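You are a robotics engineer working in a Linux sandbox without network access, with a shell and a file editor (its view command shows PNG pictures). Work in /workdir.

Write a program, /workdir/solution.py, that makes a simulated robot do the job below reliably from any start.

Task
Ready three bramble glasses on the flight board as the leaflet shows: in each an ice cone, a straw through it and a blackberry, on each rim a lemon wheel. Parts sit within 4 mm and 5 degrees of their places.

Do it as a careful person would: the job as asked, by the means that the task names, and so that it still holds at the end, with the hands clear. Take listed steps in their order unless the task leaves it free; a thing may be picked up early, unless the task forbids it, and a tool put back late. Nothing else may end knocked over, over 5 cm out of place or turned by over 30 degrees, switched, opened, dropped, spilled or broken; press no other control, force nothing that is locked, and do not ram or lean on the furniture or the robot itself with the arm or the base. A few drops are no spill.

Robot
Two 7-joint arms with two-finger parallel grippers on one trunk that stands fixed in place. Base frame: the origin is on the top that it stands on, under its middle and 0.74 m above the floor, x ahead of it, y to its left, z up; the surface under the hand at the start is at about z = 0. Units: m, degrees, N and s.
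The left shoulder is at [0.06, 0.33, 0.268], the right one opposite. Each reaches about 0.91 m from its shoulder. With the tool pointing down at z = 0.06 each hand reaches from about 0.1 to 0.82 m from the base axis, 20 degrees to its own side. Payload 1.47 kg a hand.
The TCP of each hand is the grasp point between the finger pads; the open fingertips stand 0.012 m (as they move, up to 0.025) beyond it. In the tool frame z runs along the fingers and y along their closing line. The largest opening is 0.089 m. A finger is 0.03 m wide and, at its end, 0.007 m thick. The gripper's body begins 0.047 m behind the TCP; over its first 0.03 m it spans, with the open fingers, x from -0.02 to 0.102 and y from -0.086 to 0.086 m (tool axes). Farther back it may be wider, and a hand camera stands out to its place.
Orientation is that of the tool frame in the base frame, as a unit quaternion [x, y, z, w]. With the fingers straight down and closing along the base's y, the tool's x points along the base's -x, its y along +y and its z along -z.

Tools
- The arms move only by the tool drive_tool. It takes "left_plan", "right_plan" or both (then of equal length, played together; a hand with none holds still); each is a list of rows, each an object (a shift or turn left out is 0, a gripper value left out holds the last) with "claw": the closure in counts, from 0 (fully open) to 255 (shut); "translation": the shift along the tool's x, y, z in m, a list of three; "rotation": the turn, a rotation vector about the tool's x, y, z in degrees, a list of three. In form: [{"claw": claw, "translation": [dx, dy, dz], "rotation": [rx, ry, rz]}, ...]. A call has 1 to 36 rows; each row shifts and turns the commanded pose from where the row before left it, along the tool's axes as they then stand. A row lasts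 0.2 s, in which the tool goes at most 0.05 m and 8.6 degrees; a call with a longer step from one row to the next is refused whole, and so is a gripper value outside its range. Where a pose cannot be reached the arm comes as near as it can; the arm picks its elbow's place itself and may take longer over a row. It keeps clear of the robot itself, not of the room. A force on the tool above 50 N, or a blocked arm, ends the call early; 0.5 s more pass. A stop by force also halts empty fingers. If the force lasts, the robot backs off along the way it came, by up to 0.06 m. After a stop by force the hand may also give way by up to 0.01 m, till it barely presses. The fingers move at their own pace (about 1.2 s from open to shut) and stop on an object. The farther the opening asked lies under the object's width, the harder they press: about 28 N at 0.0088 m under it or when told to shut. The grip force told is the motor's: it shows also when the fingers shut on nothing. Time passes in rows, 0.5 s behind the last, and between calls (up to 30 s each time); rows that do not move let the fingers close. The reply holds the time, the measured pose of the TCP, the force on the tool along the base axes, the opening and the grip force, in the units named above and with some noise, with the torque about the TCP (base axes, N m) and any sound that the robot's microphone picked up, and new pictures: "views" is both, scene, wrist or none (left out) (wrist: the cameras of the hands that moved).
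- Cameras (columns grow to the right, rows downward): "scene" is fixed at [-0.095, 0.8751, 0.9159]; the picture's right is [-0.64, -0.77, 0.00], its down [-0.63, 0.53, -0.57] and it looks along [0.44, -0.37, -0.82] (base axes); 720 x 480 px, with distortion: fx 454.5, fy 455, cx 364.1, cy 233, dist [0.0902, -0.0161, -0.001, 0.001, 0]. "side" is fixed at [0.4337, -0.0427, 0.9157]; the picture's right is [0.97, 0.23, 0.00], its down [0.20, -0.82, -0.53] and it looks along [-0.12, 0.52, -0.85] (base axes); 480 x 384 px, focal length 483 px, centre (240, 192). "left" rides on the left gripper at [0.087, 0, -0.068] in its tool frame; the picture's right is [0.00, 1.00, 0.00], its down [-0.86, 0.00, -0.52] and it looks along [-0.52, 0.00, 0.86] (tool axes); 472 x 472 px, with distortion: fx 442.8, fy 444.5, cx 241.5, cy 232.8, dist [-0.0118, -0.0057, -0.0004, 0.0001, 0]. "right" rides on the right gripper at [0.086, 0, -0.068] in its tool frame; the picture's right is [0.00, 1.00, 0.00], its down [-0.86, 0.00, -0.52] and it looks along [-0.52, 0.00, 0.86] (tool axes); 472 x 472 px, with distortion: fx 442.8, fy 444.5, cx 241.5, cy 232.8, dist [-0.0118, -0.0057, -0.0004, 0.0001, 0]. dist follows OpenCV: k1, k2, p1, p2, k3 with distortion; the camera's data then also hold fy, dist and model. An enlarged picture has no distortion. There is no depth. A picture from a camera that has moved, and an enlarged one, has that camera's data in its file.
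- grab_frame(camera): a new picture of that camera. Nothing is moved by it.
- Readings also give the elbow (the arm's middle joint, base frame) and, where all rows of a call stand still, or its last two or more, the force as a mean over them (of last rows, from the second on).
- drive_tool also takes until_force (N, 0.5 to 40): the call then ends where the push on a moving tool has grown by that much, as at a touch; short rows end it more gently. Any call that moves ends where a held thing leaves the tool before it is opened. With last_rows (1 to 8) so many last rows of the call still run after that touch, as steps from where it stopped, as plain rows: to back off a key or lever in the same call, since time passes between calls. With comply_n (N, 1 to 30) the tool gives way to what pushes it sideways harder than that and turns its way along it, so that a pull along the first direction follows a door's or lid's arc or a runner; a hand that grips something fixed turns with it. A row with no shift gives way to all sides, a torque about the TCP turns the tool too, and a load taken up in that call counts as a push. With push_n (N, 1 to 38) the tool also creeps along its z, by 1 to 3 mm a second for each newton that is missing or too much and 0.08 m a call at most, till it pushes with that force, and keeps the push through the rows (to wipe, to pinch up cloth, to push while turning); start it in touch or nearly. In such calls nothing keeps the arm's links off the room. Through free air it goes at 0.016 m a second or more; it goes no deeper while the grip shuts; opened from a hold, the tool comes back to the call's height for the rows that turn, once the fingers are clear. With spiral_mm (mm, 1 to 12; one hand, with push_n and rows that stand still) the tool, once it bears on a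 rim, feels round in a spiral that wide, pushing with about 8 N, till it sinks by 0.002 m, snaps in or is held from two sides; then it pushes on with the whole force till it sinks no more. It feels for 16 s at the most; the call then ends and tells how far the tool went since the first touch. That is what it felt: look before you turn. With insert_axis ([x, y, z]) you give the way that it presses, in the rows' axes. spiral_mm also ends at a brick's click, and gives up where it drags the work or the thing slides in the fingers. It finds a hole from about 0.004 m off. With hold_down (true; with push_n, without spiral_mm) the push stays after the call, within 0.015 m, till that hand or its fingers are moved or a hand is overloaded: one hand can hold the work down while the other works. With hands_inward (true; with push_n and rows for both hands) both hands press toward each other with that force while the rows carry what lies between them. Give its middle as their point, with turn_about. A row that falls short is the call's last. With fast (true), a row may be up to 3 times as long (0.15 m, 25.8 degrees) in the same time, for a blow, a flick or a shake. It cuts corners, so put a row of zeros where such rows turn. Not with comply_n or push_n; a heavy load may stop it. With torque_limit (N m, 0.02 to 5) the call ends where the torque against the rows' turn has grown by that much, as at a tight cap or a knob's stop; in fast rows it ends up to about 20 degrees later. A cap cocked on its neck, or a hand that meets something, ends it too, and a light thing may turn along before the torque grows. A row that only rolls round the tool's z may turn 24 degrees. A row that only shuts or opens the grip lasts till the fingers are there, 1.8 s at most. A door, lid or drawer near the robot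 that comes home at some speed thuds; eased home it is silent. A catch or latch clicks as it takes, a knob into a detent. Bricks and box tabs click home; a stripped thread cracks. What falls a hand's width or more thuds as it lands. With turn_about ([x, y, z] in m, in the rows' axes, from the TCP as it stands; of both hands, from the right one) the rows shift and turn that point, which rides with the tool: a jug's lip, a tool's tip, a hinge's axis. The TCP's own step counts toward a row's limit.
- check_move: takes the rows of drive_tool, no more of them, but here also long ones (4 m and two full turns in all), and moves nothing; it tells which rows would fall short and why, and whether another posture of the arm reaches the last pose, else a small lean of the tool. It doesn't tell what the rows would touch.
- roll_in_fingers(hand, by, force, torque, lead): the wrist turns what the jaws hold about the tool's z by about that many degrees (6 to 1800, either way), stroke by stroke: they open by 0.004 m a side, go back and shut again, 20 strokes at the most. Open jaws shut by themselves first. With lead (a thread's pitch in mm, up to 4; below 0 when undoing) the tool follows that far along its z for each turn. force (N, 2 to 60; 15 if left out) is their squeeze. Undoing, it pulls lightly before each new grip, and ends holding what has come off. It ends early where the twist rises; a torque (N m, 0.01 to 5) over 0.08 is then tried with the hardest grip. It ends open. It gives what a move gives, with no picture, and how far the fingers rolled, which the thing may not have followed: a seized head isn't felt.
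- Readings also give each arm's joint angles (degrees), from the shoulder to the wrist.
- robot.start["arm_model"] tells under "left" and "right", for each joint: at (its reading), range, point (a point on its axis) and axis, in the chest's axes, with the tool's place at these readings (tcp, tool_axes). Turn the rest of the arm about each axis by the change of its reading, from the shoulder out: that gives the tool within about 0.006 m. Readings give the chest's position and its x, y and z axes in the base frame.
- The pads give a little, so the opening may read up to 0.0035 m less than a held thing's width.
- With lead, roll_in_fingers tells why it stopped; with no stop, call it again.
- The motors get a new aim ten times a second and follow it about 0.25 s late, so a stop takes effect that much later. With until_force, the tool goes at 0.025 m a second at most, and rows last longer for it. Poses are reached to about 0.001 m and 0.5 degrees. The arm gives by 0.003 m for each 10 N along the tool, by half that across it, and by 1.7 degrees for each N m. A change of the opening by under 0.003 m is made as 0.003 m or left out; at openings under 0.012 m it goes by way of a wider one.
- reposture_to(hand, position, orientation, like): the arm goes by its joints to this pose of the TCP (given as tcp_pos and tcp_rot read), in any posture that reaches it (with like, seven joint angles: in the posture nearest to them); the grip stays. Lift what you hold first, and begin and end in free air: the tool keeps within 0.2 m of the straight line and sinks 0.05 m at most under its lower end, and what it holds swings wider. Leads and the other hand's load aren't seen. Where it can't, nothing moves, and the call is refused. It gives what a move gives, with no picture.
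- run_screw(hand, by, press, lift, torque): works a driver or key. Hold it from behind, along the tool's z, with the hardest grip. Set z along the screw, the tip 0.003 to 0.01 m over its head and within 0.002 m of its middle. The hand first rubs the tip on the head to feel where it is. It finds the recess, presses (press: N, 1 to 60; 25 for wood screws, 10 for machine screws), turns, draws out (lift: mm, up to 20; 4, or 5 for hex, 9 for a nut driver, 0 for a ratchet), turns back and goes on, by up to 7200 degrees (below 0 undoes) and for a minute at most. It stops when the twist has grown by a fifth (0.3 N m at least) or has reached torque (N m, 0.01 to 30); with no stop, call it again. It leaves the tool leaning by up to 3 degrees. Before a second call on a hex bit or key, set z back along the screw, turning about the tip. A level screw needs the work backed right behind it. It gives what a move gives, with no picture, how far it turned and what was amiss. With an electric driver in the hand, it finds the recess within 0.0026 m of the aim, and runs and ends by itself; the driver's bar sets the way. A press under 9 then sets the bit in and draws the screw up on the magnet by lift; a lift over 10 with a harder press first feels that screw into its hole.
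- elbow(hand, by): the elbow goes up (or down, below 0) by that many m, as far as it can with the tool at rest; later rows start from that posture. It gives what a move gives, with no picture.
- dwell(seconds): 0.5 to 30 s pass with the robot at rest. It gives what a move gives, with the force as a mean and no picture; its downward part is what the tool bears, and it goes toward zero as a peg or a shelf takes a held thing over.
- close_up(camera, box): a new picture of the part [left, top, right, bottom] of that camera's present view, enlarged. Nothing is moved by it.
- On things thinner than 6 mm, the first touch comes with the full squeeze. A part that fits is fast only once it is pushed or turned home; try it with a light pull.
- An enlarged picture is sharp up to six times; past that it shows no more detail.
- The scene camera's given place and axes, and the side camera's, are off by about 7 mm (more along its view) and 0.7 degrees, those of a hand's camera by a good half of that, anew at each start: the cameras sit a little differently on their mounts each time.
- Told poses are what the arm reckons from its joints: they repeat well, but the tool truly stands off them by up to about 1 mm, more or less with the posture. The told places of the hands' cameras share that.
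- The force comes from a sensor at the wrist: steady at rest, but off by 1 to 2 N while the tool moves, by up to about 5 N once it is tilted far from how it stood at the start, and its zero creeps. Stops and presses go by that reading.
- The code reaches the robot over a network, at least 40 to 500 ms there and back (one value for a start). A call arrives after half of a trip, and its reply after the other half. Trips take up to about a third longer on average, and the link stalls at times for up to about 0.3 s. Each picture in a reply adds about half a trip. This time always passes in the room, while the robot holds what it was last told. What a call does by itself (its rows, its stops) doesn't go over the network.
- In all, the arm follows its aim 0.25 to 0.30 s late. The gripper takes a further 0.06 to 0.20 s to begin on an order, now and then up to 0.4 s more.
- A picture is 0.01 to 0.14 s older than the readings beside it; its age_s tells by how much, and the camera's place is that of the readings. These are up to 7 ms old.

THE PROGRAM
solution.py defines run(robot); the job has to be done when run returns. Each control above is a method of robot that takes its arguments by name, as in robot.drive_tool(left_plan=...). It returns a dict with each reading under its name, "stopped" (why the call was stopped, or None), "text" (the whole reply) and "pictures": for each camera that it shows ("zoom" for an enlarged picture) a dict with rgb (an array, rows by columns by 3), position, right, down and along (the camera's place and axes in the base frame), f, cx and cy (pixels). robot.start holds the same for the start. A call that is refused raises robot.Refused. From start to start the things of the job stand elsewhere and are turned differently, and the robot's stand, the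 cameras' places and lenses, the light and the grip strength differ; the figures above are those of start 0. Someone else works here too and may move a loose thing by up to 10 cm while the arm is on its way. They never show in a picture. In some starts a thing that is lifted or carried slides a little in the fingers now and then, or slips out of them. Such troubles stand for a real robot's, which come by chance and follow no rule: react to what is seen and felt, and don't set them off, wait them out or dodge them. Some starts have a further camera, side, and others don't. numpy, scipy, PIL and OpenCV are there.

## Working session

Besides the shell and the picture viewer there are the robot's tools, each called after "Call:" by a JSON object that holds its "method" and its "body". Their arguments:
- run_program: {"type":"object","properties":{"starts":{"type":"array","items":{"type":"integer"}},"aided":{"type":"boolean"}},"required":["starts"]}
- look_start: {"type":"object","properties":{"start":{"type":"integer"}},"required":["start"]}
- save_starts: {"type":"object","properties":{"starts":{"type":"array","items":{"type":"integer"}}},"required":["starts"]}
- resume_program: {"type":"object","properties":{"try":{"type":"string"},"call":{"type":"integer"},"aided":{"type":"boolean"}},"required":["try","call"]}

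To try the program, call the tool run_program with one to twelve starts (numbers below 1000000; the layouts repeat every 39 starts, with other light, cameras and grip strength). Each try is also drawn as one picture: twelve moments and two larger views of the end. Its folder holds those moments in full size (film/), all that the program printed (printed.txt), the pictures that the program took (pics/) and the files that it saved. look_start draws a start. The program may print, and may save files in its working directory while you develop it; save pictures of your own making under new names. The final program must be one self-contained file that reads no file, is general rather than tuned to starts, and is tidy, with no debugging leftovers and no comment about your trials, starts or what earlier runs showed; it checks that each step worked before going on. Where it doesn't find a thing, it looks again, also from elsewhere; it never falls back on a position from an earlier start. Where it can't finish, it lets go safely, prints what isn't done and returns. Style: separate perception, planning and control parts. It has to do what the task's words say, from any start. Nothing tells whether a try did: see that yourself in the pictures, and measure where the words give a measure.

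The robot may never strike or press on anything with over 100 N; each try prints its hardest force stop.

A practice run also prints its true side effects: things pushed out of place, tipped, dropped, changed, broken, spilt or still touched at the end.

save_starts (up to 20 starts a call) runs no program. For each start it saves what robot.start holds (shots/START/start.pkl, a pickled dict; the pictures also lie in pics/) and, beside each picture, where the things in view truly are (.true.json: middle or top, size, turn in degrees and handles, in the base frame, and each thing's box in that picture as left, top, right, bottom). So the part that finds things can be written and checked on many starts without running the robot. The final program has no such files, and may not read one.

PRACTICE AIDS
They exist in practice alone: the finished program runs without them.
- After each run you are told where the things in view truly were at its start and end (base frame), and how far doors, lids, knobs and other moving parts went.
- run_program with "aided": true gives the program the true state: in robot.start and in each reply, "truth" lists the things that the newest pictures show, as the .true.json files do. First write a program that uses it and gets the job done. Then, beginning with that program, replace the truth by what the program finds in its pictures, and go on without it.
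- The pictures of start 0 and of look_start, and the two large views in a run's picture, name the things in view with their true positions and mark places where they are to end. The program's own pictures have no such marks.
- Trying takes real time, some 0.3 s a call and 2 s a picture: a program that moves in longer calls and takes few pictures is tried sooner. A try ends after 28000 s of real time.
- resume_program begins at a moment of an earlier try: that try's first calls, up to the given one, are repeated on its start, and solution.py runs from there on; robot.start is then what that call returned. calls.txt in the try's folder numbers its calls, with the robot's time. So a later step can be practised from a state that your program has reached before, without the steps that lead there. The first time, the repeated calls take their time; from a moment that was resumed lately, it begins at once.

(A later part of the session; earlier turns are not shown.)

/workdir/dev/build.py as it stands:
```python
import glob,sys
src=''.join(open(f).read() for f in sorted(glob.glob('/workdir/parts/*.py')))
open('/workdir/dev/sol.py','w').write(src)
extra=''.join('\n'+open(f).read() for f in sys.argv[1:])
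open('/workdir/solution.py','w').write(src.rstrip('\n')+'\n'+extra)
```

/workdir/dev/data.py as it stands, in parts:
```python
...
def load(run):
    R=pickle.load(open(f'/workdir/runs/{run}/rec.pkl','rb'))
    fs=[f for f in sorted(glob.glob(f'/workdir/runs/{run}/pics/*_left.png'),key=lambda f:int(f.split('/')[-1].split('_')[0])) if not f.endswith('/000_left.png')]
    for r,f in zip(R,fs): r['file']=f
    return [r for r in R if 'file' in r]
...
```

```bash
cd /workdir && cat dev/data.py dev/exp6.py dev/plantest.py; ls runs | tail -20
```

```text
import sys,glob,pickle; sys.path.insert(0,'/workdir/dev')
import numpy as np, cv2
from PIL import Image
import os
if os.path.exists("/workdir/pics/m1.png"): os.remove("/workdir/pics/m1.png")
def load(run):
    R=pickle.load(open(f'/workdir/runs/{run}/rec.pkl','rb'))
    fs=[f for f in sorted(glob.glob(f'/workdir/runs/{run}/pics/*_left.png'),key=lambda f:int(f.split('/')[-1].split('_')[0])) if not f.endswith('/000_left.png')]
    for r,f in zip(R,fs): r['file']=f
    return [r for r in R if 'file' in r]
def rgb(r): return np.array(Image.open(r['file']).convert('RGB'))
def montage(ims,cols,size,name):
    rows=(len(ims)+cols-1)//cols; M=Image.new('RGB',(size[0]*cols,size[1]*rows))
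    for i,im in enumerate(ims): M.paste(Image.fromarray(im).resize(size,Image.LANCZOS),(i%cols*size[0],i//cols*size[1]))
    M.save('/workdir/pics/'+name)
from sol import *
np.set_printoptions(precision=2,suppress=True,linewidth=170)
NAMES={'serving glass':GLASS,'ice cone':CONE,'purple straw':STRAW,'lemon wheel':WHEEL,'garnish blackberry':BERRY}
RUNS=['014_start1','016_start35','016_start2','016_start4','016_start7','025_start6','025_start12','025_start22','025_start42']
def view(r,cam):
    v=View(cam,{**r['cam'],'rgb':rgb(r)},Pose(*r['tool']),r['opening']); v.rec=r; return v
def truths(views,kind):
    out=[]
    for v in views:
        for t in v.rec['truth']:
            if (NAMES.get(t['name']) is kind or t['name']==kind) and not any(level_distance(t['centre'],o['centre'])<.005 for o in out): out.append(t)
    return out
def crop(v,p,half,size=120):
    c=v.project(np.array(p)); h=half/v.pixel_size(np.array(p)); k=size/(2*h)
    return cv2.warpAffine(v.rgb*np.where(v.seen>0,1,.5)[...,None].astype(np.float32),np.array([[k,0,size/2-k*c[0]],[0,k,size/2-k*c[1]]]),(size,size),flags=cv2.INTER_CUBIC).clip(0,255).astype(np.uint8)
def overlay(fit,v,half,size=240):
    im=crop(v,fit.pose.pos if not fit.matches else fit.pose.apply(np.concatenate([t.points for t,_,_ in fit.matches]).mean(0)),half,size)
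    p=fit.pose.pos if not fit.matches else fit.pose.apply(np.concatenate([t.points for t,_,_ in fit.matches]).mean(0))
    c=v.project(p); k=size/(2*half/v.pixel_size(p))
    for t,px,w in fit.matches:
        if t.view is v:
            for a in (v.project(fit.pose.apply(t.points))-c)*k+size/2:
                if 0<=a[0]<size-1 and 0<=a[1]<size-1: im[int(round(a[1])),int(round(a[0]))]=(0,255,0); im[int(round(a[1])),min(int(round(a[0]))+1,size-1)]=(0,255,0)
    return im
def run(robot):
    log=open('log.txt','w')
    def ask(*mm,t=0):
        r=robot.drive_tool(left_plan=[{'claw':float(255*(1-m/88.8)),**({'translation':[0,0,t*(-1)**k]} if t else {})} for k,m in enumerate(mm)]); return r['left_opening']*1000
    def phase():
        o=np.array([ask(m) for m in (35,31,27,32)]); return (np.angle(np.exp(2j*np.pi*o).mean())/2/np.pi)%1
    for seq,t in (((25,36),2e-4),((60,30),2e-4),((0,32),2e-4),((26,36)*3,2e-4),((26,36)*3,0),((25.5,36.3,26.2,35.1,27.7,33),0),((88.8,30),2e-4),((7,),0)):
        ask(88.8); out=['%.2f |'%phase()]
        for k in range(8): o=ask(*seq,t=t); out.append('%.1f>%.2f'%(o,phase()))
        print(seq,t,*out,file=log,flush=True)
import sys,time; sys.path.insert(0,'dev')
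from sol import *; from lay import truth; import pickle
np.set_printoptions(precision=2,suppress=True,linewidth=170)
NAMES={'serving glass':GLASS,'ice cone':CONE,'purple straw':STRAW,'lemon wheel':WHEEL,'garnish blackberry':BERRY}
def room_of(T):
    r=Room(); cy=np.mean([t['centre'][1] for t in T['ice cone']]); r.wall_y=cy+.715
    fx=max(max(t['centre'][0] for t in T['lemon wheel']),max(t['centre'][0] for t in T['garnish blackberry']))+.05
    r.back_x=fx+.19; r.free_x[:]=r.back_x; r.free_x[(r.YS>cy+.04)&(r.YS<cy+.48)]=fx; r.free_x[r.YS<cy-.2]=fx
    r.clutter_y=min(t['centre'][1] for t in T['purple straw'])-.06
    return r
PARK=np.radians([-75,-20,0,110,0,90,0.])
def test(s):
    T=truth(s); room=room_of(T); t0=time.time()
    if any(len(T.get(n,[]))!=3 for n in NAMES): print(s,'missing',{n:len(T.get(n,[])) for n in NAMES})
    b=T['flight board'][0]; yaw=np.radians(b['yaw']); seats=[np.array(b['centre'])+i*.11*heading(yaw) for i in (-1,0,1)]
    seats.sort(key=lambda p:level_distance(p,SHOULDER['left']))
    c,r=arm_balls('right',PARK[None],hand_balls(.0888)); other=np.c_[c[0],r]
    res=[]
    for flip in (0,np.pi):
        loose=[Part(k,standing(t['centre'],np.radians(t['yaw']))) for n,k in NAMES.items() for t in T[n]]
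        placed=[]; now=np.radians([0,-23,0,128,0,75,0.]); line=''
        sp=lambda skip: Space('left',room,np.vstack([p.posts() for p in loose+placed if p not in skip]),other)
        for kind in KINDS:
            line+=' | '
            for i,seat in enumerate(seats):
                cand=[p for p in loose if p.kind is kind]
                if not cand: continue
                part=min(cand,key=lambda p:level_distance(p.pos,seat))
                finals=final_poses(kind,seat,yaw+flip)
                own=[p for p in placed if level_distance(p.pos,seat)<.01 and (p.kind is GLASS or kind is STRAW)]
                if flip and kind in (GLASS,CONE,STRAW):
                    loose.remove(part); placed.append(Part(kind,finals[0])); continue
                o=plan_pick(part,finals,sp([part]),sp([part]+own),now)
                if not o: line+=' XXX'; 
                else:
                    r1=plan_route(sp([]),now,o[0].posture,hand_balls(GRIPS[kind].wide))
                    pl=best_stands(sp([part]+own),place_stands(kind,finals,o[0].note),hand_balls(GRIPS[kind].loose),o[0].posture)
                    load=np.vstack([hand_balls(GRIPS[kind].holds[1]),Part(kind,o[0].note.inverse()).balls()])
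                    r2=plan_route(sp([part]),o[0].posture,pl[0].posture,load,o[0].rot.T@UP) if pl else None
                    lean=np.degrees(np.arcsin(-o[0].note.rot[2,0]))
                    line+=' %.1f/%d/%s%s'%(o[0].cost,round(lean),len(r1) if r1 else 'N',len(r2) if r2 else 'N')
                    if pl: now=pl[0].posture
                loose.remove(part); placed.append(Part(kind,finals[0]))
        res.append(line)
    print(s,res[0],'  FLIP',res[1][9:],round(time.time()-t0),flush=True)
if __name__=='__main__':
    print(link_frames('right',PARK)[0][[3,6]])
    for s in map(int,sys.argv[1:]): test(s)
020_start2
021_start2
022_start2
023_start2
024_start2
025_start12
025_start22
025_start42
025_start6
026_start1
026_start2
027_start2
028_start2
029_start2
030_start2
031_start2
032_start3
033_start3
034_start3
035_start1
```

View /workdir/start0/pics/000_scene.png

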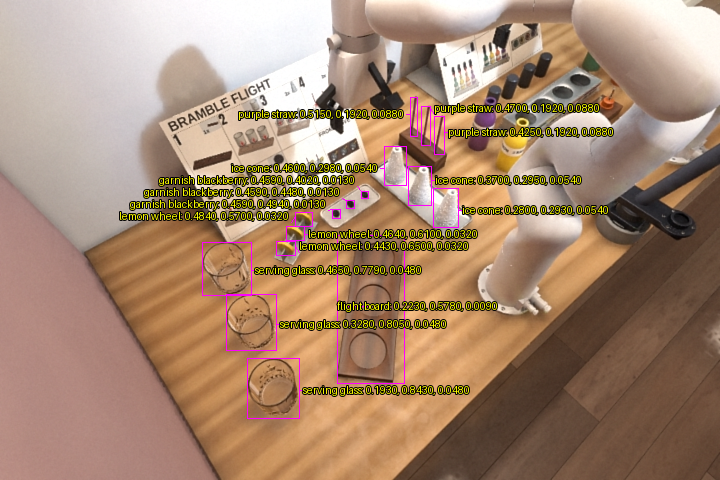

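```bash
cd /workdir && sed -n 1,75p runs/026_start2/log.txt | cut -c1-170; sed -n 92,104p runs/026_start2/calls.txt | cut -c1-200
```

```text
  39   v15 take_stock standing glass q 0.69 sh 1.00 moved [-0.  0.  0.] tilt 0.0 ERR [0.1 1.7 0. ] tilt 0
  43   v17 take_stock standing glass q 0.69 sh 1.00 moved [0. 0. 0.] tilt 0.0 ERR [-0.1  1.9  0. ] tilt 0
  48   v19 take_stock standing glass q 0.67 sh 1.00 moved [-0. -0.  0.] tilt 0.0 ERR [-0.8  0.9  0. ] tilt 0
  48 stock glass [[285.0, 389.0, 48.0], [360.0, 263.0, 48.0], [549.0, 355.0, 48.0]]
  54   v21 take_stock standing ice cone q 0.41 sh 1.00 moved [-0.  0.  0.] tilt 0.0 ERR [-0.3  1.8  0. ] tilt 0
  54   v21 take_stock standing ice cone q 0.30 sh 1.00 moved [-0.  0.  0.] tilt 0.0 ERR [-0.2  1.2  0. ] tilt 0
  58   v23 take_stock standing ice cone q 0.29 sh 1.00 moved [0. 0. 0.] tilt 0.0 ERR [0.  1.5 0. ] tilt 0
  58   v23 take_stock standing ice cone q 0.15 sh 1.00 UNCONFIRMED moved [ 0.7 -0.3  0. ] tilt 0.0 ERR [ 27.1 126.1   0. ] tilt 0
  58   v23 take_stock standing ice cone q 0.25 sh 0.65 moved [0. 0. 0.] tilt 0.0 ERR [116.  137.5   0. ] tilt 0
  58 stock ice cone [[230.0, -213.0, 54.0], [320.0, -216.0, 54.0], [410.0, -218.0, 54.0]]
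  60   SETBACK in travel Setback the arm finds no way there
  60   v24 take_stock standing straw q 0.56 sh 1.00 moved [ 0. -0.  0.] tilt 0.0 ERR [0.1 2.3 0. ] tilt 0
  60   v24 take_stock standing straw q 0.54 sh 1.00 moved [ 0. -0.  0.] tilt 0.0 ERR [0.8 1.8 0. ] tilt 0
  60   v24 take_stock standing straw q 0.53 sh 1.00 moved [0. 0. 0.] tilt 0.0 ERR [0.3 1.5 0. ] tilt 0
  60   v24 take_stock standing straw q 0.27 sh 1.00 UNCONFIRMED moved [ 0. -0.  0.] tilt 0.0 ERR [ 24.9 -68.7   0. ] tilt 0
  60   v24 take_stock standing straw q 0.26 sh 1.00 UNCONFIRMED moved [-0.  0.  0.] tilt 0.0 ERR [  8.4 -92.    0. ] tilt 0
  60 stock straw [[334.0, -360.0, 88.0], [290.0, -352.0, 88.0], [378.0, -368.0, 88.0]]
  64   v26 take_stock standing lemon wheel q 0.47 sh 1.00 moved [0. 0. 0.] tilt 0.0 ERR [0.6 2.  0. ] tilt 0 yaw -0
  64   v26 take_stock standing lemon wheel q 0.43 sh 1.00 moved [0.1 0.  0. ] tilt 0.0 ERR [0.7 1.9 0. ] tilt 0 yaw -0
  64   v26 take_stock standing lemon wheel q 0.43 sh 1.00 moved [0.1 0.  0. ] tilt 0.0 ERR [0.2 1.4 0. ] tilt 0 yaw 0
  64 stock lemon wheel [[470.0, 66.0, 32.0], [447.0, 153.0, 32.0], [458.0, 109.0, 32.0]]
  68   v28 take_stock standing blackberry q 0.72 sh 1.00 moved [-0.   0.1  0. ] tilt 0.0 ERR [0.1 2.  0. ] tilt 0 yaw -4
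  68   v28 take_stock standing blackberry q 0.68 sh 1.00 moved [-0.  -0.1  0. ] tilt 0.0 ERR [0.4 1.4 0. ] tilt 0 yaw -8
  68   v28 take_stock standing blackberry q 0.68 sh 1.00 moved [ 0. -0.  0.] tilt 0.0 ERR [-0.3  1.5  0. ] tilt 0 yaw -1
  68 stock blackberry [[460.0, -111.0, 13.0], [464.0, -20.0, 13.0], [462.0, -65.0, 13.0]]
  68 room 0.50 0.72 -0.43 mount [ 0.5 -0.6 -4.9  1.6 -3.2 -1.5]
  68 effort 0.0 17.6
  68 effort 3.1 18.1
  68 == glass 1 t=115
  75   v29 take standing glass q 0.69 sh 1.00 moved [-0.9 -0.3  0. ] tilt 0.0 ERR [-1.   1.6  0. ] tilt 0
  79   v30 take standing glass q 0.33 sh 1.00 moved [-0.4 -0.1  0. ] tilt 0.0 ERR [-1.3  1.5  0. ] tilt 0
  83   feel False [ 0.  -0.4 -0.4] [-0.1 -0.4 -0.1] lean 0
  84   closed 80.9 mm 21.9 N lean 0
  85   v31 take gripped glass q 0.66 sh 0.24 moved [-0.2  0.9  0. ] tilt 0.0 ERR [-1.5  1.4  0. ] tilt 0
  87   v32 sight_held held glass q 0.67 sh 0.23 moved [0.  0.1 0.6] tilt 0.0 ERR [-1.7  2.   0. ] tilt 0
  90   v33 sight_held held glass q 0.66 sh 0.23 moved [ 0.2  0.5 -0.4] tilt 0.1 ERR [-1.7  1.8  0.7] tilt 0
  90   v33 sight_base standing flight board q 0.38 sh 0.30 moved [ 0.1 -0.6  0. ] tilt 0.0 ERR [0.1 0.8 0. ] tilt 0 yaw -0
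  94   v34 sight_held held glass q 0.62 sh 0.23 moved [-0.3 -0.5  0.9] tilt 0.6 ERR [-1.2  2.1  1.2] tilt 1
  98   feel True [-0.1 -0.5 13.2] [-0.2 -0.2 -3.7] lean 0
  99   SETBACK in put Setback a glass does not go into its place
 102   v35 sight_held held glass q 0.69 sh 0.24 moved [ 0.1  0.2 -0.9] tilt 0.1 ERR [-1.6  1.5  0.6] tilt 0
 106   feel True [ 1.  -0.6  3.2] [-0.3 -0.2 -2.9] lean 1
 115   v36 take standing glass q 0.68 sh 1.00 moved [ 1.2 -0.7  0. ] tilt 0.0 ERR [-0.9  2.2  0. ] tilt 0
 119   v37 take standing glass q 0.29 sh 1.00 moved [-1.8 -0.1  0. ] tilt 0.0 ERR [-2.7  2.1  0. ] tilt 0
 123   feel False [ 0.6 -0.2 -1. ] [-0.1 -0.3 -0.1] lean -0
 124   closed 80.9 mm 22.1 N lean -0
 125   v38 take gripped glass q 0.66 sh 0.25 moved [0.9 0.4 0. ] tilt 0.0 ERR [-1.8  1.5  0. ] tilt 0
 127   v39 sight_held held glass q 0.65 sh 0.25 moved [ 0.   0.2 -0.4] tilt 0.1 ERR [-2.3  1.6  0. ] tilt 0
 130   v40 sight_held held glass q 0.67 sh 0.23 moved [-0.  -0.   0.9] tilt 0.1 ERR [-1.9  2.3  0.6] tilt 0
 130   v40 sight_base standing flight board q 0.38 sh 0.30 moved [-0.3  0.2  0. ] tilt 0.0 ERR [-0.3  1.   0. ] tilt 0 yaw -0
 134   v41 sight_held held glass q 0.62 sh 0.23 moved [ 0.1  0.1 -0.2] tilt 0.1 ERR [-1.6  2.3  0.9] tilt 0
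 138   feel True [-0.3  0.4 12.2] [-0.2 -0.4 -3.8] lean -1
 139   SETBACK in put Setback a glass does not go into its place
 142   v42 sight_held held glass q 0.67 sh 0.24 moved [-0.1 -0.5 -1. ] tilt 0.1 ERR [-1.7  1.9 -0.9] tilt 0
 146   feel True [ 0.3 -0.4  2.3] [-0.2 -0.5 -3.4] lean -0
 155   v43 take standing glass q 0.68 sh 1.00 moved [ 1.7 -0.2  0. ] tilt 0.0 ERR [-1.4  1.7  0. ] tilt 0
 159   v44 take standing glass q 0.40 sh 1.00 moved [-0.2 -0.   0. ] tilt 0.0 ERR [-1.6  1.7  0. ] tilt 0
 163   feel False [-0.4  0.  -0.2] [-0.1 -0.4 -0.1] lean -0
 164   closed 80.5 mm 22.0 N lean -0
 165   v45 take gripped glass q 0.68 sh 0.25 moved [-0.5  1.  -0. ] tilt 0.0 ERR [-2.1  1.7 -0. ] tilt 0
 167   v46 sight_held held glass q 0.70 sh 0.25 moved [-0.  -0.1  0.3] tilt 0.1 ERR [-1.8  1.6 -0. ] tilt 0
 170   v47 sight_held held glass q 0.66 sh 0.23 moved [-0.2 -0.2  1.2] tilt 0.2 ERR [-0.4  2.3  0.7] tilt 0
 170   v47 sight_base standing flight board q 0.39 sh 0.29 moved [-0.1 -0.3  0. ] tilt 0.0 ERR [-0.4  0.7  0. ] tilt 0 yaw -0
 174   v48 sight_held held glass q 0.61 sh 0.24 moved [ 0.1  0.1 -0.3] tilt 0.3 ERR [-0.7  1.8  0.8] tilt 0
 178   feel True [-0.   0.3 13.3] [-0.2 -0.2 -3.7] lean -0
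 179   SETBACK in put Setback a glass does not go into its place
 182   v49 sight_held held glass q 0.66 sh 0.24 moved [ 0.2  0.6 -0.9] tilt 0.2 ERR [-1.8  2.3 -0.1] tilt 0
 186   feel True [0.6 1.6 3.7] [-0.3 -0.4 -2.9] lean -0
 195   v50 take standing glass q 0.67 sh 1.00 moved [0.8 0.6 0. ] tilt 0.0 ERR [-1.3  1.4  0. ] tilt 0
 199   v51 take standing glass q 0.35 sh 1.00 moved [ 0.2 -0.3  0. ] tilt 0.0 ERR [-1.1  1.2  0. ] tilt 0
 203   feel False [-0.6 -0.3 -0.1] [-0.1 -0.4 -0.3] lean -0
 204   closed 80.5 mm 21.9 N lean -0
 205   v52 take gripped glass q 0.69 sh 0.25 moved [-0.5  0.8  0. ] tilt 0.0 ERR [-1.6  1.9  0. ] tilt 0
 207   v53 sight_held held glass q 0.69 sh 0.25 moved [-0.1 -0.4  0.4] tilt 0.1 ERR [-1.7  1.5  0. ] tilt 0
 210   v54 sight_held held glass q 0.68 sh 0.24 moved [ 0.5  1.  -0.5] tilt 0.2 ERR [-1.3  1.5 -0.4] tilt 0
92 144.4 s drive_tool
93 145.3 s drive_tool
94 145.4 s grab_frame
95 146.4 s drive_tool
96 147.3 s drive_tool
97 148.2 s drive_tool
98 149.8 s drive_tool
99 151.9 s drive_tool
100 153.8 s reposture_to
101 154.0 s check_move
102 154.1 s grab_frame
103 155.9 s drive_tool
104 156.8 s drive_tool
```

```bash
cd /workdir && cat > dev/exp7.py <<'E'
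def run(robot):
    def show(r,tag):
        print(tag,r.get('clock'),r['stopped'],np.round(r['left_tcp_pos'],4),np.round(r['left_wrist_force'],1),np.round(r['left_moment'],3),round(r['left_opening']*1000,1))
    show(robot.start,'start')
    r=robot.dwell(seconds=0.5); show(r,'dwell')
    r=robot.drive_tool(left_plan=[{}]*3,push_n=6,spiral_mm=4); show(r,'spiral'); print(r['text'][:700])
    r=robot.dwell(seconds=0.5); show(r,'dwell')
    r=robot.grab_frame(camera='left'); print([ (t['name'],t['centre'],t['tilt']) for t in r['truth'] if t['name'] in('serving glass','flight board')])
    r=robot.drive_tool(left_plan=[{'claw':0}]); show(r,'open')
    r=robot.drive_tool(left_plan=[{'translation':[0,0,-.02]}]*4); show(r,'up')
    r=robot.grab_frame(camera='left'); print([ (t['name'],t['centre'],t['tilt']) for t in r['truth'] if t['name'] in('serving glass','flight board')])
E
python3 dev/build.py dev/exp7.py
```

```text
(no output)
```

Call:
{"method": "resume_program", "body": {"try": "026_start2", "call": 98, "aided": true}}

```text
start 2: the program ran to its end; ended at 158 s after 7 calls; force stops 0; side effects: none; picture: runs/036_start2/film.png
truly, at the start (base frame, m): flight board middle [0.338, 0.025, 0.009], turned -88.0 degrees; serving glass middle [0.36, 0.261, 0.048], turned -167.0 degrees; ice cone middle [0.23, -0.215, 0.054], turned -92.0 degrees; purple straw middle [0.289, -0.354, 0.088], turned -100.0 degrees; garnish blackberry middle [0.463, -0.021, 0.013], turned -12.0 degrees; lemon wheel middle [0.446, 0.151, 0.032], turned 15.0 degrees; serving glass middle [0.55, 0.354, 0.048], turned -52.0 degrees; ice cone middle [0.32, -0.217, 0.054], turned -22.0 degrees; purple straw middle [0.334, -0.362, 0.088], turned -100.0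 degrees; garnish blackberry middle [0.462, -0.067, 0.013], turned -3.0 degrees; lemon wheel middle [0.458, 0.108, 0.032], turned 15.0 degrees; serving glass middle [0.285, 0.387, 0.048], turned 8.0 degrees; ice cone middle [0.41, -0.22, 0.054], turned 48.0 degrees; purple straw middle [0.378, -0.369, 0.088], turned -100.0 degrees; garnish blackberry middle [0.46, -0.113, 0.013], turned 6.0 degrees; lemon wheel middle [0.469, 0.064, 0.032], turned 15.0 degrees
truly, at the end (base frame, m): flight board middle [0.338, 0.025, 0.009], turned -88.0 degrees; serving glass middle [0.335, 0.134, 0.059], turned -179.0 degrees; ice cone middle [0.23, -0.215, 0.054], turned -92.0 degrees; purple straw middle [0.289, -0.354, 0.088], turned -100.0 degrees; garnish blackberry middle [0.463, -0.021, 0.013], turned -12.0 degrees; lemon wheel middle [0.446, 0.151, 0.032], turned 15.0 degrees; serving glass middle [0.55, 0.354, 0.048], turned -52.0 degrees; ice cone middle [0.32, -0.217, 0.054], turned -22.0 degrees; purple straw middle [0.334, -0.362, 0.088], turned -100.0 degrees; garnish blackberry middle [0.462, -0.067, 0.013], turned -3.0 degrees; lemon wheel middle [0.458, 0.108, 0.032], turned 15.0 degrees; serving glass middle [0.285, 0.387, 0.048], turned 8.0 degrees; ice cone middle [0.41, -0.22, 0.054], turned 48.0 degrees; purple straw middle [0.378, -0.369, 0.088], turned -100.0 degrees; garnish blackberry middle [0.46, -0.113, 0.013], turned 6.0 degrees; lemon wheel middle [0.469, 0.064, 0.032], turned 15.0 degrees
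start 149.8 stopped in row 5 (left hand): the force on the tool changed by as much as was asked; the commanded pose now lies on the row's line, as far along as the tool got [0.3349 0.134  0.1008] [-0.2 -0.2 -3.7] [ 0.03 -0.02  0.  ] 80.9
dwell 151.0 None [0.3351 0.134  0.1011] [-0.2 -0.3 -3.6] [ 0.05 -0.02  0.  ] 80.9
spiral 153.8 stopped in row 3 (left hand): it sank and bears again, or is held from two sides; the commanded pose is now the measured one [0.3335 0.1351 0.0947] [-0.6  0.2 -1.6] [ 0.05  0.   -0.01] 80.9
clock: 153.8
left_tcp_pos: [0.3335, 0.1351, 0.0947]
left_tcp_rot: [0.97, -0.242, -0.002, -0.002]
left_wrist_force: [-0.6, 0.2, -1.6]
left_mean force: [-1.54, 0.54, 0.81]
left_moment: [0.05, 0.0, -0.01]
left_opening: 0.0809
left_finger_force: 21.8
left_joint angles: [7.7, -13.6, 28.9, 154.1, 10.2, 38.5, -0.1]
left_elbow: [0.033, 0.3082, 0.5639]
right_tcp_pos: [0.155, -0.6851, 0.3916]
right_tcp_rot: [0.794, -0.608, 0.0, -0.002]
right_wrist_force: [0.0, 0.0, 0.2]
right_mean force: [-0.03, -0.12, 0.04]
right_moment: [0.0, 0.0, 0.0]
right_opening: 0.0888
right_finger_force: 0.0
right_joint angles: [-72.6, -19.8, -2.0, 109.9, -0.5, 90.1, 0.5]
right_elbow: [0.043, -0.283, 0.561]
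left joints allow a
dwell 155.0 None [0.334  0.1348 0.0947] [ 0.1 -0.1 -3.3] [0.05 0.01 0.  ] 80.9
[('flight board', [0.338, 0.025, 0.009], 0), ('serving glass', [0.335, 0.134, 0.059], 0), ('serving glass', [0.55, 0.354, 0.048], 0), ('serving glass', [0.285, 0.387, 0.048], 0)]
open 156.2 None [0.3343 0.1348 0.0947] [-0.1 -0.3 -0.1] [0.05 0.   0.  ] 88.8
up 157.7 None [0.3339 0.1349 0.1744] [-0.3 -0.2  0.1] [ 0.02 -0.04 -0.01] 88.8
[('flight board', [0.338, 0.025, 0.009], 0), ('serving glass', [0.335, 0.134, 0.059], 0), ('serving glass', [0.55, 0.354, 0.048], 0), ('serving glass', [0.285, 0.387, 0.048], 0)]
```

```bash
cd /workdir && grep -nE "== blackberry" -A16 runs/026_start2/log.txt | cut -c1-150 | head -40; for d in runs/02[7-9]* runs/03[0-5]*; do echo $d; head -c 300 $d/printed.txt; done; grep -l roll_in dev/*.py
```

```text
204: 586 == blackberry 0 t=702
205- 590   travel cost 4.3 take
206- 594   v127 take standing blackberry q 0.62 sh 1.00 moved [-0.1  0.4  0. ] tilt 0.0 ERR [0.4 1.9 0. ] tilt 0 yaw -6
207- 598   v128 take standing blackberry q 0.46 sh 1.00 moved [ 0.1 -0.2  0. ] tilt 0.0 ERR [0.5 1.8 0. ] tilt 0 yaw -1
208- 602   feel True [-0.2  0.6  1.7] [ 0.2 -1.7  1. ] lean -30
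209- 605   closed 22.1 mm 1.5 N lean -30
210- 606   v129 take gripped blackberry q 0.40 sh 0.76 moved [-0.4  0.4  0. ] tilt 0.0 ERR [0.  2.2 0. ] tilt 0 yaw 0
211- 608   v130 sight_held held blackberry q 0.28 sh 0.72 UNCONFIRMED moved [-0.2  0.   0.2] tilt 0.0 ERR [-0.3  1.2  0.5] tilt 0 yaw 0
212- 615   v131 sight_held held blackberry q 0.43 sh 0.81 moved [ 0.2  0.4 -3.3] tilt 0.1 ERR [ 1.7  0.3 -3.8] tilt 0 yaw -0
213- 615   v131 sight_base standing glass q 0.65 sh 0.65 moved [ 2.1 -1.8  0. ] tilt 0.0 ERR [1.6 0.  0. ] tilt 0
214- 619   v132 sight_held held blackberry q 0.36 sh 0.82 moved [ 0.   0.  -1.1] tilt 0.1 ERR [ 2.1  0.1 -4.5] tilt 0 yaw -0
215- 623   feel False [-0.1 -0.5 -0.1] [ 0.7 -1.2 -0.6] lean -30
216- 626   v133 put standing blackberry q 0.65 sh 1.00 moved [-1.1  0.1  0. ] tilt 0.0 ERR [0.6 1.1 1. ] tilt 35 yaw 5
217: 626 == blackberry -1 t=743
218- 630   travel cost 3.8 take
219- 634   v134 take standing blackberry q 0.62 sh 1.00 moved [ 0.2 -0.3  0. ] tilt 0.0 ERR [0.4 1.7 0. ] tilt 0 yaw -4
220- 638   v135 take standing blackberry q 0.60 sh 1.00 moved [-0.1  0.8  0. ] tilt 0.0 ERR [0.3 2.5 0. ] tilt 0 yaw 4
221- 642   feel False [ 0.1 -0.5 -0.6] [ 0.2  0.  -0.6] lean 15
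222- 645   closed 19.1 mm 15.1 N lean 15
223- 646   v136 take gripped blackberry q 0.53 sh 0.66 moved [3. 1. 0.] tilt 0.0 ERR [2.3 2.5 0. ] tilt 0 yaw 4
224- 647    DROPPED drive_tool stopped in row 1 (left hand): the held t [ 462.2 -116.    40.3]
225- 647   SETBACK in take Dropped the part has slipped out of the fingers
226- 653   v138 take_stock standing blackberry q 0.64 sh 1.00 moved [-0.  -0.1  0. ] tilt 0.0 ERR [-0.1  1.1  0. ] tilt 0 yaw -6
227- 653   v138 take_stock standing blackberry q 0.32 sh 1.00 UNCONFIRMED moved [-0.1 -0.1  0. ] tilt 0.0 ERR [ 1.4 -1.1  0. ] tilt 0 yaw -55
228- 678   v150 take_stock standing blackberry q 0.38 sh 1.00 moved [0. 0. 0.] tilt 0.0 ERR [-0.4  3.3  0. ] tilt 0 yaw 81
229- 678   v150 take_stock standing blackberry q 0.31 sh 1.00 UNCONFIRMED moved [-0.1 -0.1  0. ] tilt 0.0 ERR [ -5.   35.1 -71. ] tilt 35 yaw 22
230- 678 stock blackberry [[462.0, -66.0, 13.0], [461.0, -109.0, 13.0]]
231- 681   travel cost 5.3 take
232- 685   v151 take standing blackberry q 0.40 sh 1.00 moved [ 0.3 -0.6  0. ] tilt 0.0 ERR [-0.   2.7  0. ] tilt 0 yaw 53
233- 689   v152 take standing blackberry q 0.33 sh 1.00 UNCONFIRMED moved [-1.9 -3.3  0. ] tilt 0.0 ERR [-1.9 -0.6  0. ] tilt 0 yaw 67
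runs/027_start2
Traceback (most recent call last):
  File "solution.py", line 1720, in run
    clawruns/028_start2
runs/029_start2
runs/030_start2
runs/031_start2
runs/032_start3
runs/033_start3
runs/034_start3
runs/035_start1
```

```bash
cd /workdir && cat > dev/exp7.py <<'E'
def run(robot):
    def show(r,tag):
        print(tag,r.get('clock'),r['stopped'],np.round(r['left_tcp_pos'],4),np.round(r['left_wrist_force'],1),round(r['left_opening']*1000,1),r['left_finger_force'])
    def berries():
        r=robot.grab_frame(camera='left'); print([ (t['centre'],t['yaw'],t['tilt']) for t in r['truth'] if 'berry' in t['name']])
    show(robot.start,'start'); berries()
    r=robot.roll_in_fingers(hand='left',by=-6,force=2,lead=-0.5); show(r,'roll'); print(r['text'][-400:])
    berries()
    r=robot.drive_tool(left_plan=[{'translation':[0,0,-.01]}]*2); show(r,'up')
    berries()
E
python3 dev/build.py dev/exp7.py
```

```text
(no output)
```

Call:
{"method": "resume_program", "body": {"try": "026_start2", "call": 642, "aided": true}}

```text
start 2: the program ran to its end; ended at 769 s after 5 calls; force stops 0; side effects: fl berry2 broken; picture: runs/037_start2/film.png
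truly, at the start (base frame, m): flight board middle [0.338, 0.025, 0.009], turned -88.0 degrees; serving glass middle [0.36, 0.261, 0.048], turned -167.0 degrees; ice cone middle [0.23, -0.215, 0.054], turned -92.0 degrees; purple straw middle [0.289, -0.354, 0.088], turned -100.0 degrees; garnish blackberry middle [0.463, -0.021, 0.013], turned -12.0 degrees; lemon wheel middle [0.446, 0.151, 0.032], turned 15.0 degrees; serving glass middle [0.55, 0.354, 0.048], turned -52.0 degrees; ice cone middle [0.32, -0.217, 0.054], turned -22.0 degrees; purple straw middle [0.334, -0.362, 0.088], turned -100.0 degrees; garnish blackberry middle [0.462, -0.067, 0.013], turned -3.0 degrees; lemon wheel middle [0.458, 0.108, 0.032], turned 15.0 degrees; serving glass middle [0.285, 0.387, 0.048], turned 8.0 degrees; ice cone middle [0.41, -0.22, 0.054], turned 48.0 degrees; purple straw middle [0.378, -0.369, 0.088], turned -100.0 degrees; garnish blackberry middle [0.46, -0.113, 0.013], turned 6.0 degrees; lemon wheel middle [0.469, 0.064, 0.032], turned 15.0 degrees
truly, at the end (base frame, m): flight board middle [0.338, 0.025, 0.009], turned -88.0 degrees; serving glass middle [0.34, 0.025, 0.059], turned -175.0 degrees; ice cone middle [0.23, -0.215, 0.054], turned -92.0 degrees; purple straw middle [0.34, 0.023, 0.106], turned -27.0 degrees; lemon wheel middle [0.446, 0.151, 0.032], turned 15.0 degrees; serving glass middle [0.55, 0.354, 0.048], turned -52.0 degrees; ice cone middle [0.339, 0.024, 0.076], turned -5.0 degrees; purple straw middle [0.343, -0.086, 0.106], turned -69.0 degrees; garnish blackberry middle [0.462, -0.067, 0.013], turned -3.0 degrees; lemon wheel middle [0.319, -0.054, 0.105], turned -54.0 degrees; serving glass middle [0.342, -0.086, 0.059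], turned -49.0 degrees; ice cone middle [0.342, -0.086, 0.076], turned 65.0 degrees; purple straw middle [0.378, -0.369, 0.088], turned -100.0 degrees; garnish blackberry middle [0.461, -0.112, 0.013], turned 15.0 degrees; lemon wheel middle [0.317, 0.056, 0.105], turned -54.0 degrees; long garnish dish middle [0.462, -0.067, 0.005], turned -92.0 degrees
start 762.2 None [ 0.4615 -0.1164  0.0326] [ 0.2  0.  -0.6] 31.7 0.1
[([0.462, -0.067, 0.013], -3.0, 0), ([0.46, -0.113, 0.013], 6.0, 0)]
roll 767.8 None [ 0.462  -0.1162  0.033 ] [ 0.3 -0.1 -0.5] 15.8 0.0
608, 0.0, -0.002]
right_wrist_force: [0.0, -0.6, 0.2]
right_mean force: [0.04, -0.58, 0.11]
right_moment: [0.1, 0.0, 0.01]
right_opening: 0.0888
right_finger_force: 0.1
right_joint angles: [-72.1, -19.9, -2.3, 110.0, -0.6, 90.1, 0.6]
right_elbow: [0.043, -0.283, 0.561]
chest position: [0.0, 0.0, 0.2681]
chest axes: [[1.0, 0.0, 0.0], [0.0, 1.0, 0.0], [0.0, 0.0, 1.0]]
fingers rolled: -6.0
strokes: 1
[([0.462, -0.067, 0.013], -3.0, 0), ([0.461, -0.112, 0.013], 15.0, 0)]
up 769.0 None [ 0.4626 -0.1215  0.0527] [ 0.4  0.  -1. ] 15.8 0.0
[([0.462, -0.067, 0.013], -3.0, 0), ([0.461, -0.112, 0.013], 15.0, 0)]
```

```bash
cd /workdir && python3 - <<'E'
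import json,glob
seen={}
for s in (0,2,5,9):
  for f in glob.glob(f'shots/{s}/pics/*.true.json'):
    d=json.load(open(f))
    L=d if isinstance(d,list) else d.get('things',d)
    for t in L:
        seen.setdefault(t['name'],set()).add((tuple(t.get('size',[])),t.get('centre',t.get('middle',[0,0,0]))[2]))
for k,v in seen.items(): print(k,list(v)[:3])
E
cat dev/lay.py; cat runs/035_start1/log.txt | cut -c1-200; cat runs/031_start2/log.txt | head -30 | cut -c1-200
```

```text
flight board [((0.33, 0.11, 0.018), 0.009)]
serving glass [((0.082, 0.082, 0.096), 0.048)]
ice cone [((0.058, 0.058, 0.1), 0.054)]
purple straw [((0.006, 0.006, 0.16), 0.088)]
garnish blackberry [((0.022, 0.019, 0.018), 0.013)]
lemon wheel [((0.042, 0.007, 0.041), 0.032)]
import pickle,json,glob,numpy as np,cv2
def truth(s):
    th={}
    for f in glob.glob(f'shots/{s%39}/pics/*.true.json'):
        for t in json.load(open(f))['things']:
            th[(t['name'],tuple(t['centre']))]=t
    out={}
    for (n,c),t in th.items(): out.setdefault(n,[]).append(t)
    return out
if __name__=='__main__':
    ims=[]
    for s in range(39):
        T=truth(s); im=np.full((150,300,3),255,np.uint8); S=200
        P=lambda x,y:(int((1.03-y)*S),int((0.65-x)*S))
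        for y in (.33,-.33): cv2.circle(im,P(.06,y),13,(0,0,0),-1)
        b=T['flight board'][0]; a=np.radians(b['yaw']); c=np.array(b['centre'][:2]); e=np.array([np.cos(a),np.sin(a)]); n=np.array([-e[1],e[0]])
        cv2.fillPoly(im,[np.array([P(*(c+i*.165*e+j*.055*n)) for i,j in ((1,1),(1,-1),(-1,-1),(-1,1))])],(40,80,140))
        for k,col,r in (('serving glass',(255,150,0),8),('ice cone',(150,150,150),6),('purple straw',(200,0,200),2),('lemon wheel',(0,200,255),4),('garnish blackberry',(0,0,0),2)):
            for t in T.get(k,[]): cv2.circle(im,P(*t['centre'][:2]),r,col,-1)
        cv2.putText(im,str(s),(250,20),0,.6,(0,0,255),2); cv2.rectangle(im,(0,0),(299,149),(0,0,0))
        ims.append(im)
        R=[c+i*.11*e for i in (-1,0,1)]
        dl=lambda p:np.hypot(p[0]-.06,p[1]-.33); dr=lambda p:np.hypot(p[0]-.06,p[1]+.33)
        f=lambda L,d:'%.2f-%.2f'%(min(map(d,L)),max(map(d,L)))
        g=lambda k:[t['centre'] for t in T[k]]
        if s in (0,4,6,7,17,18,19,20,21,23,26,30,34,35,36,38): print(s,'board L',f(R,dl),'R',f(R,dr),'glass L',f(g('serving glass'),dl),'cone L',f(g('ice cone'),dl),'straw L',f(g('purple straw'),dl),'R',f(g('purple straw'),dr),[k for k in T if len(T[k])!=3 and k!='flight board'])
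    ims+= [ims[0]*0]*3
    cv2.imwrite('dev/v.png',np.vstack([np.hstack(ims[i:i+6]) for i in range(0,42,6)]))
(25, 36) 0.0002 0.25 | 36.3>0.30 35.9>0.10 36.3>0.30 35.5>0.70 35.5>0.70 35.5>0.70 35.5>0.50 35.5>0.70
(60, 30) 0.0002 0.70 | 29.6>0.75 29.6>0.75 29.6>0.75 29.6>0.75 29.6>0.75 29.6>0.75 29.6>0.75 29.6>0.75
(0, 32) 0.0002 0.15 | 32.0>0.85 32.0>0.85 32.0>0.85 32.0>0.85 32.0>0.85 32.0>0.85 32.0>0.85 32.0>0.85
(26, 36, 26, 36, 26, 36) 0.0002 0.25 | 35.9>0.90 35.9>0.10 35.5>0.50 36.3>0.30 35.9>0.90 36.3>0.30 35.9>0.10 35.9>0.10
(26, 36, 26, 36, 26, 36) 0 0.25 | 36.3>0.30 36.3>0.30 36.3>0.30 35.5>0.50 35.9>0.10 35.5>0.70 36.3>0.30 36.3>0.30
(25.5, 36.3, 26.2, 35.1, 27.7, 33) 0 0.25 | 33.1>0.31 33.1>0.31 33.1>0.31 33.1>0.31 33.1>0.10 33.1>0.31 33.1>0.31 33.1>0.31
(88.8, 30) 0.0002 0.75 | 29.6>0.75 30.4>0.55 29.6>0.45 29.6>0.75 30.0>0.85 30.8>0.75 30.4>0.55 29.6>0.45
(7,) 0 0.75 | 7.4>0.51 7.0>0.15 5.9>0.15 6.2>0.25 6.6>0.85 7.4>0.75 7.4>0.75 7.4>0.55
22.36>22.8/0.1 22.22>22.1/0.5 22.08>22.4/0.9 21.94>22.8/0.9 21.80>22.1/0.8 21.66>22.4/1.0 21.52>22.1/0.7 21.38>22.4/0.6 21.24>20.1/11.4
17.90>18.5/0.0 17.76>17.5/0.3 17.20>17.5/0.1 17.06>17.2/1.0 16.92>17.5/1.1 16.78>17.2/1.3 16.65>17.5/1.2 16.51>17.2/1.1 16.37>16.8/1.4 16.23>14.9/16.9
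14.83>15.2/0.0 14.70>14.5/0.8 14.56>14.5/0.5 14.28>14.9/0.1 14.14>14.5/1.0 14.00>14.5/0.4 13.86>13.9/0.9 13.72>14.5/1.0 13.58>13.9/1.2 13.44>13.9/1.9 13.30>13.5/2.5 13.16>13.5/1.8 13.02>13.5/2.4 12.88
```

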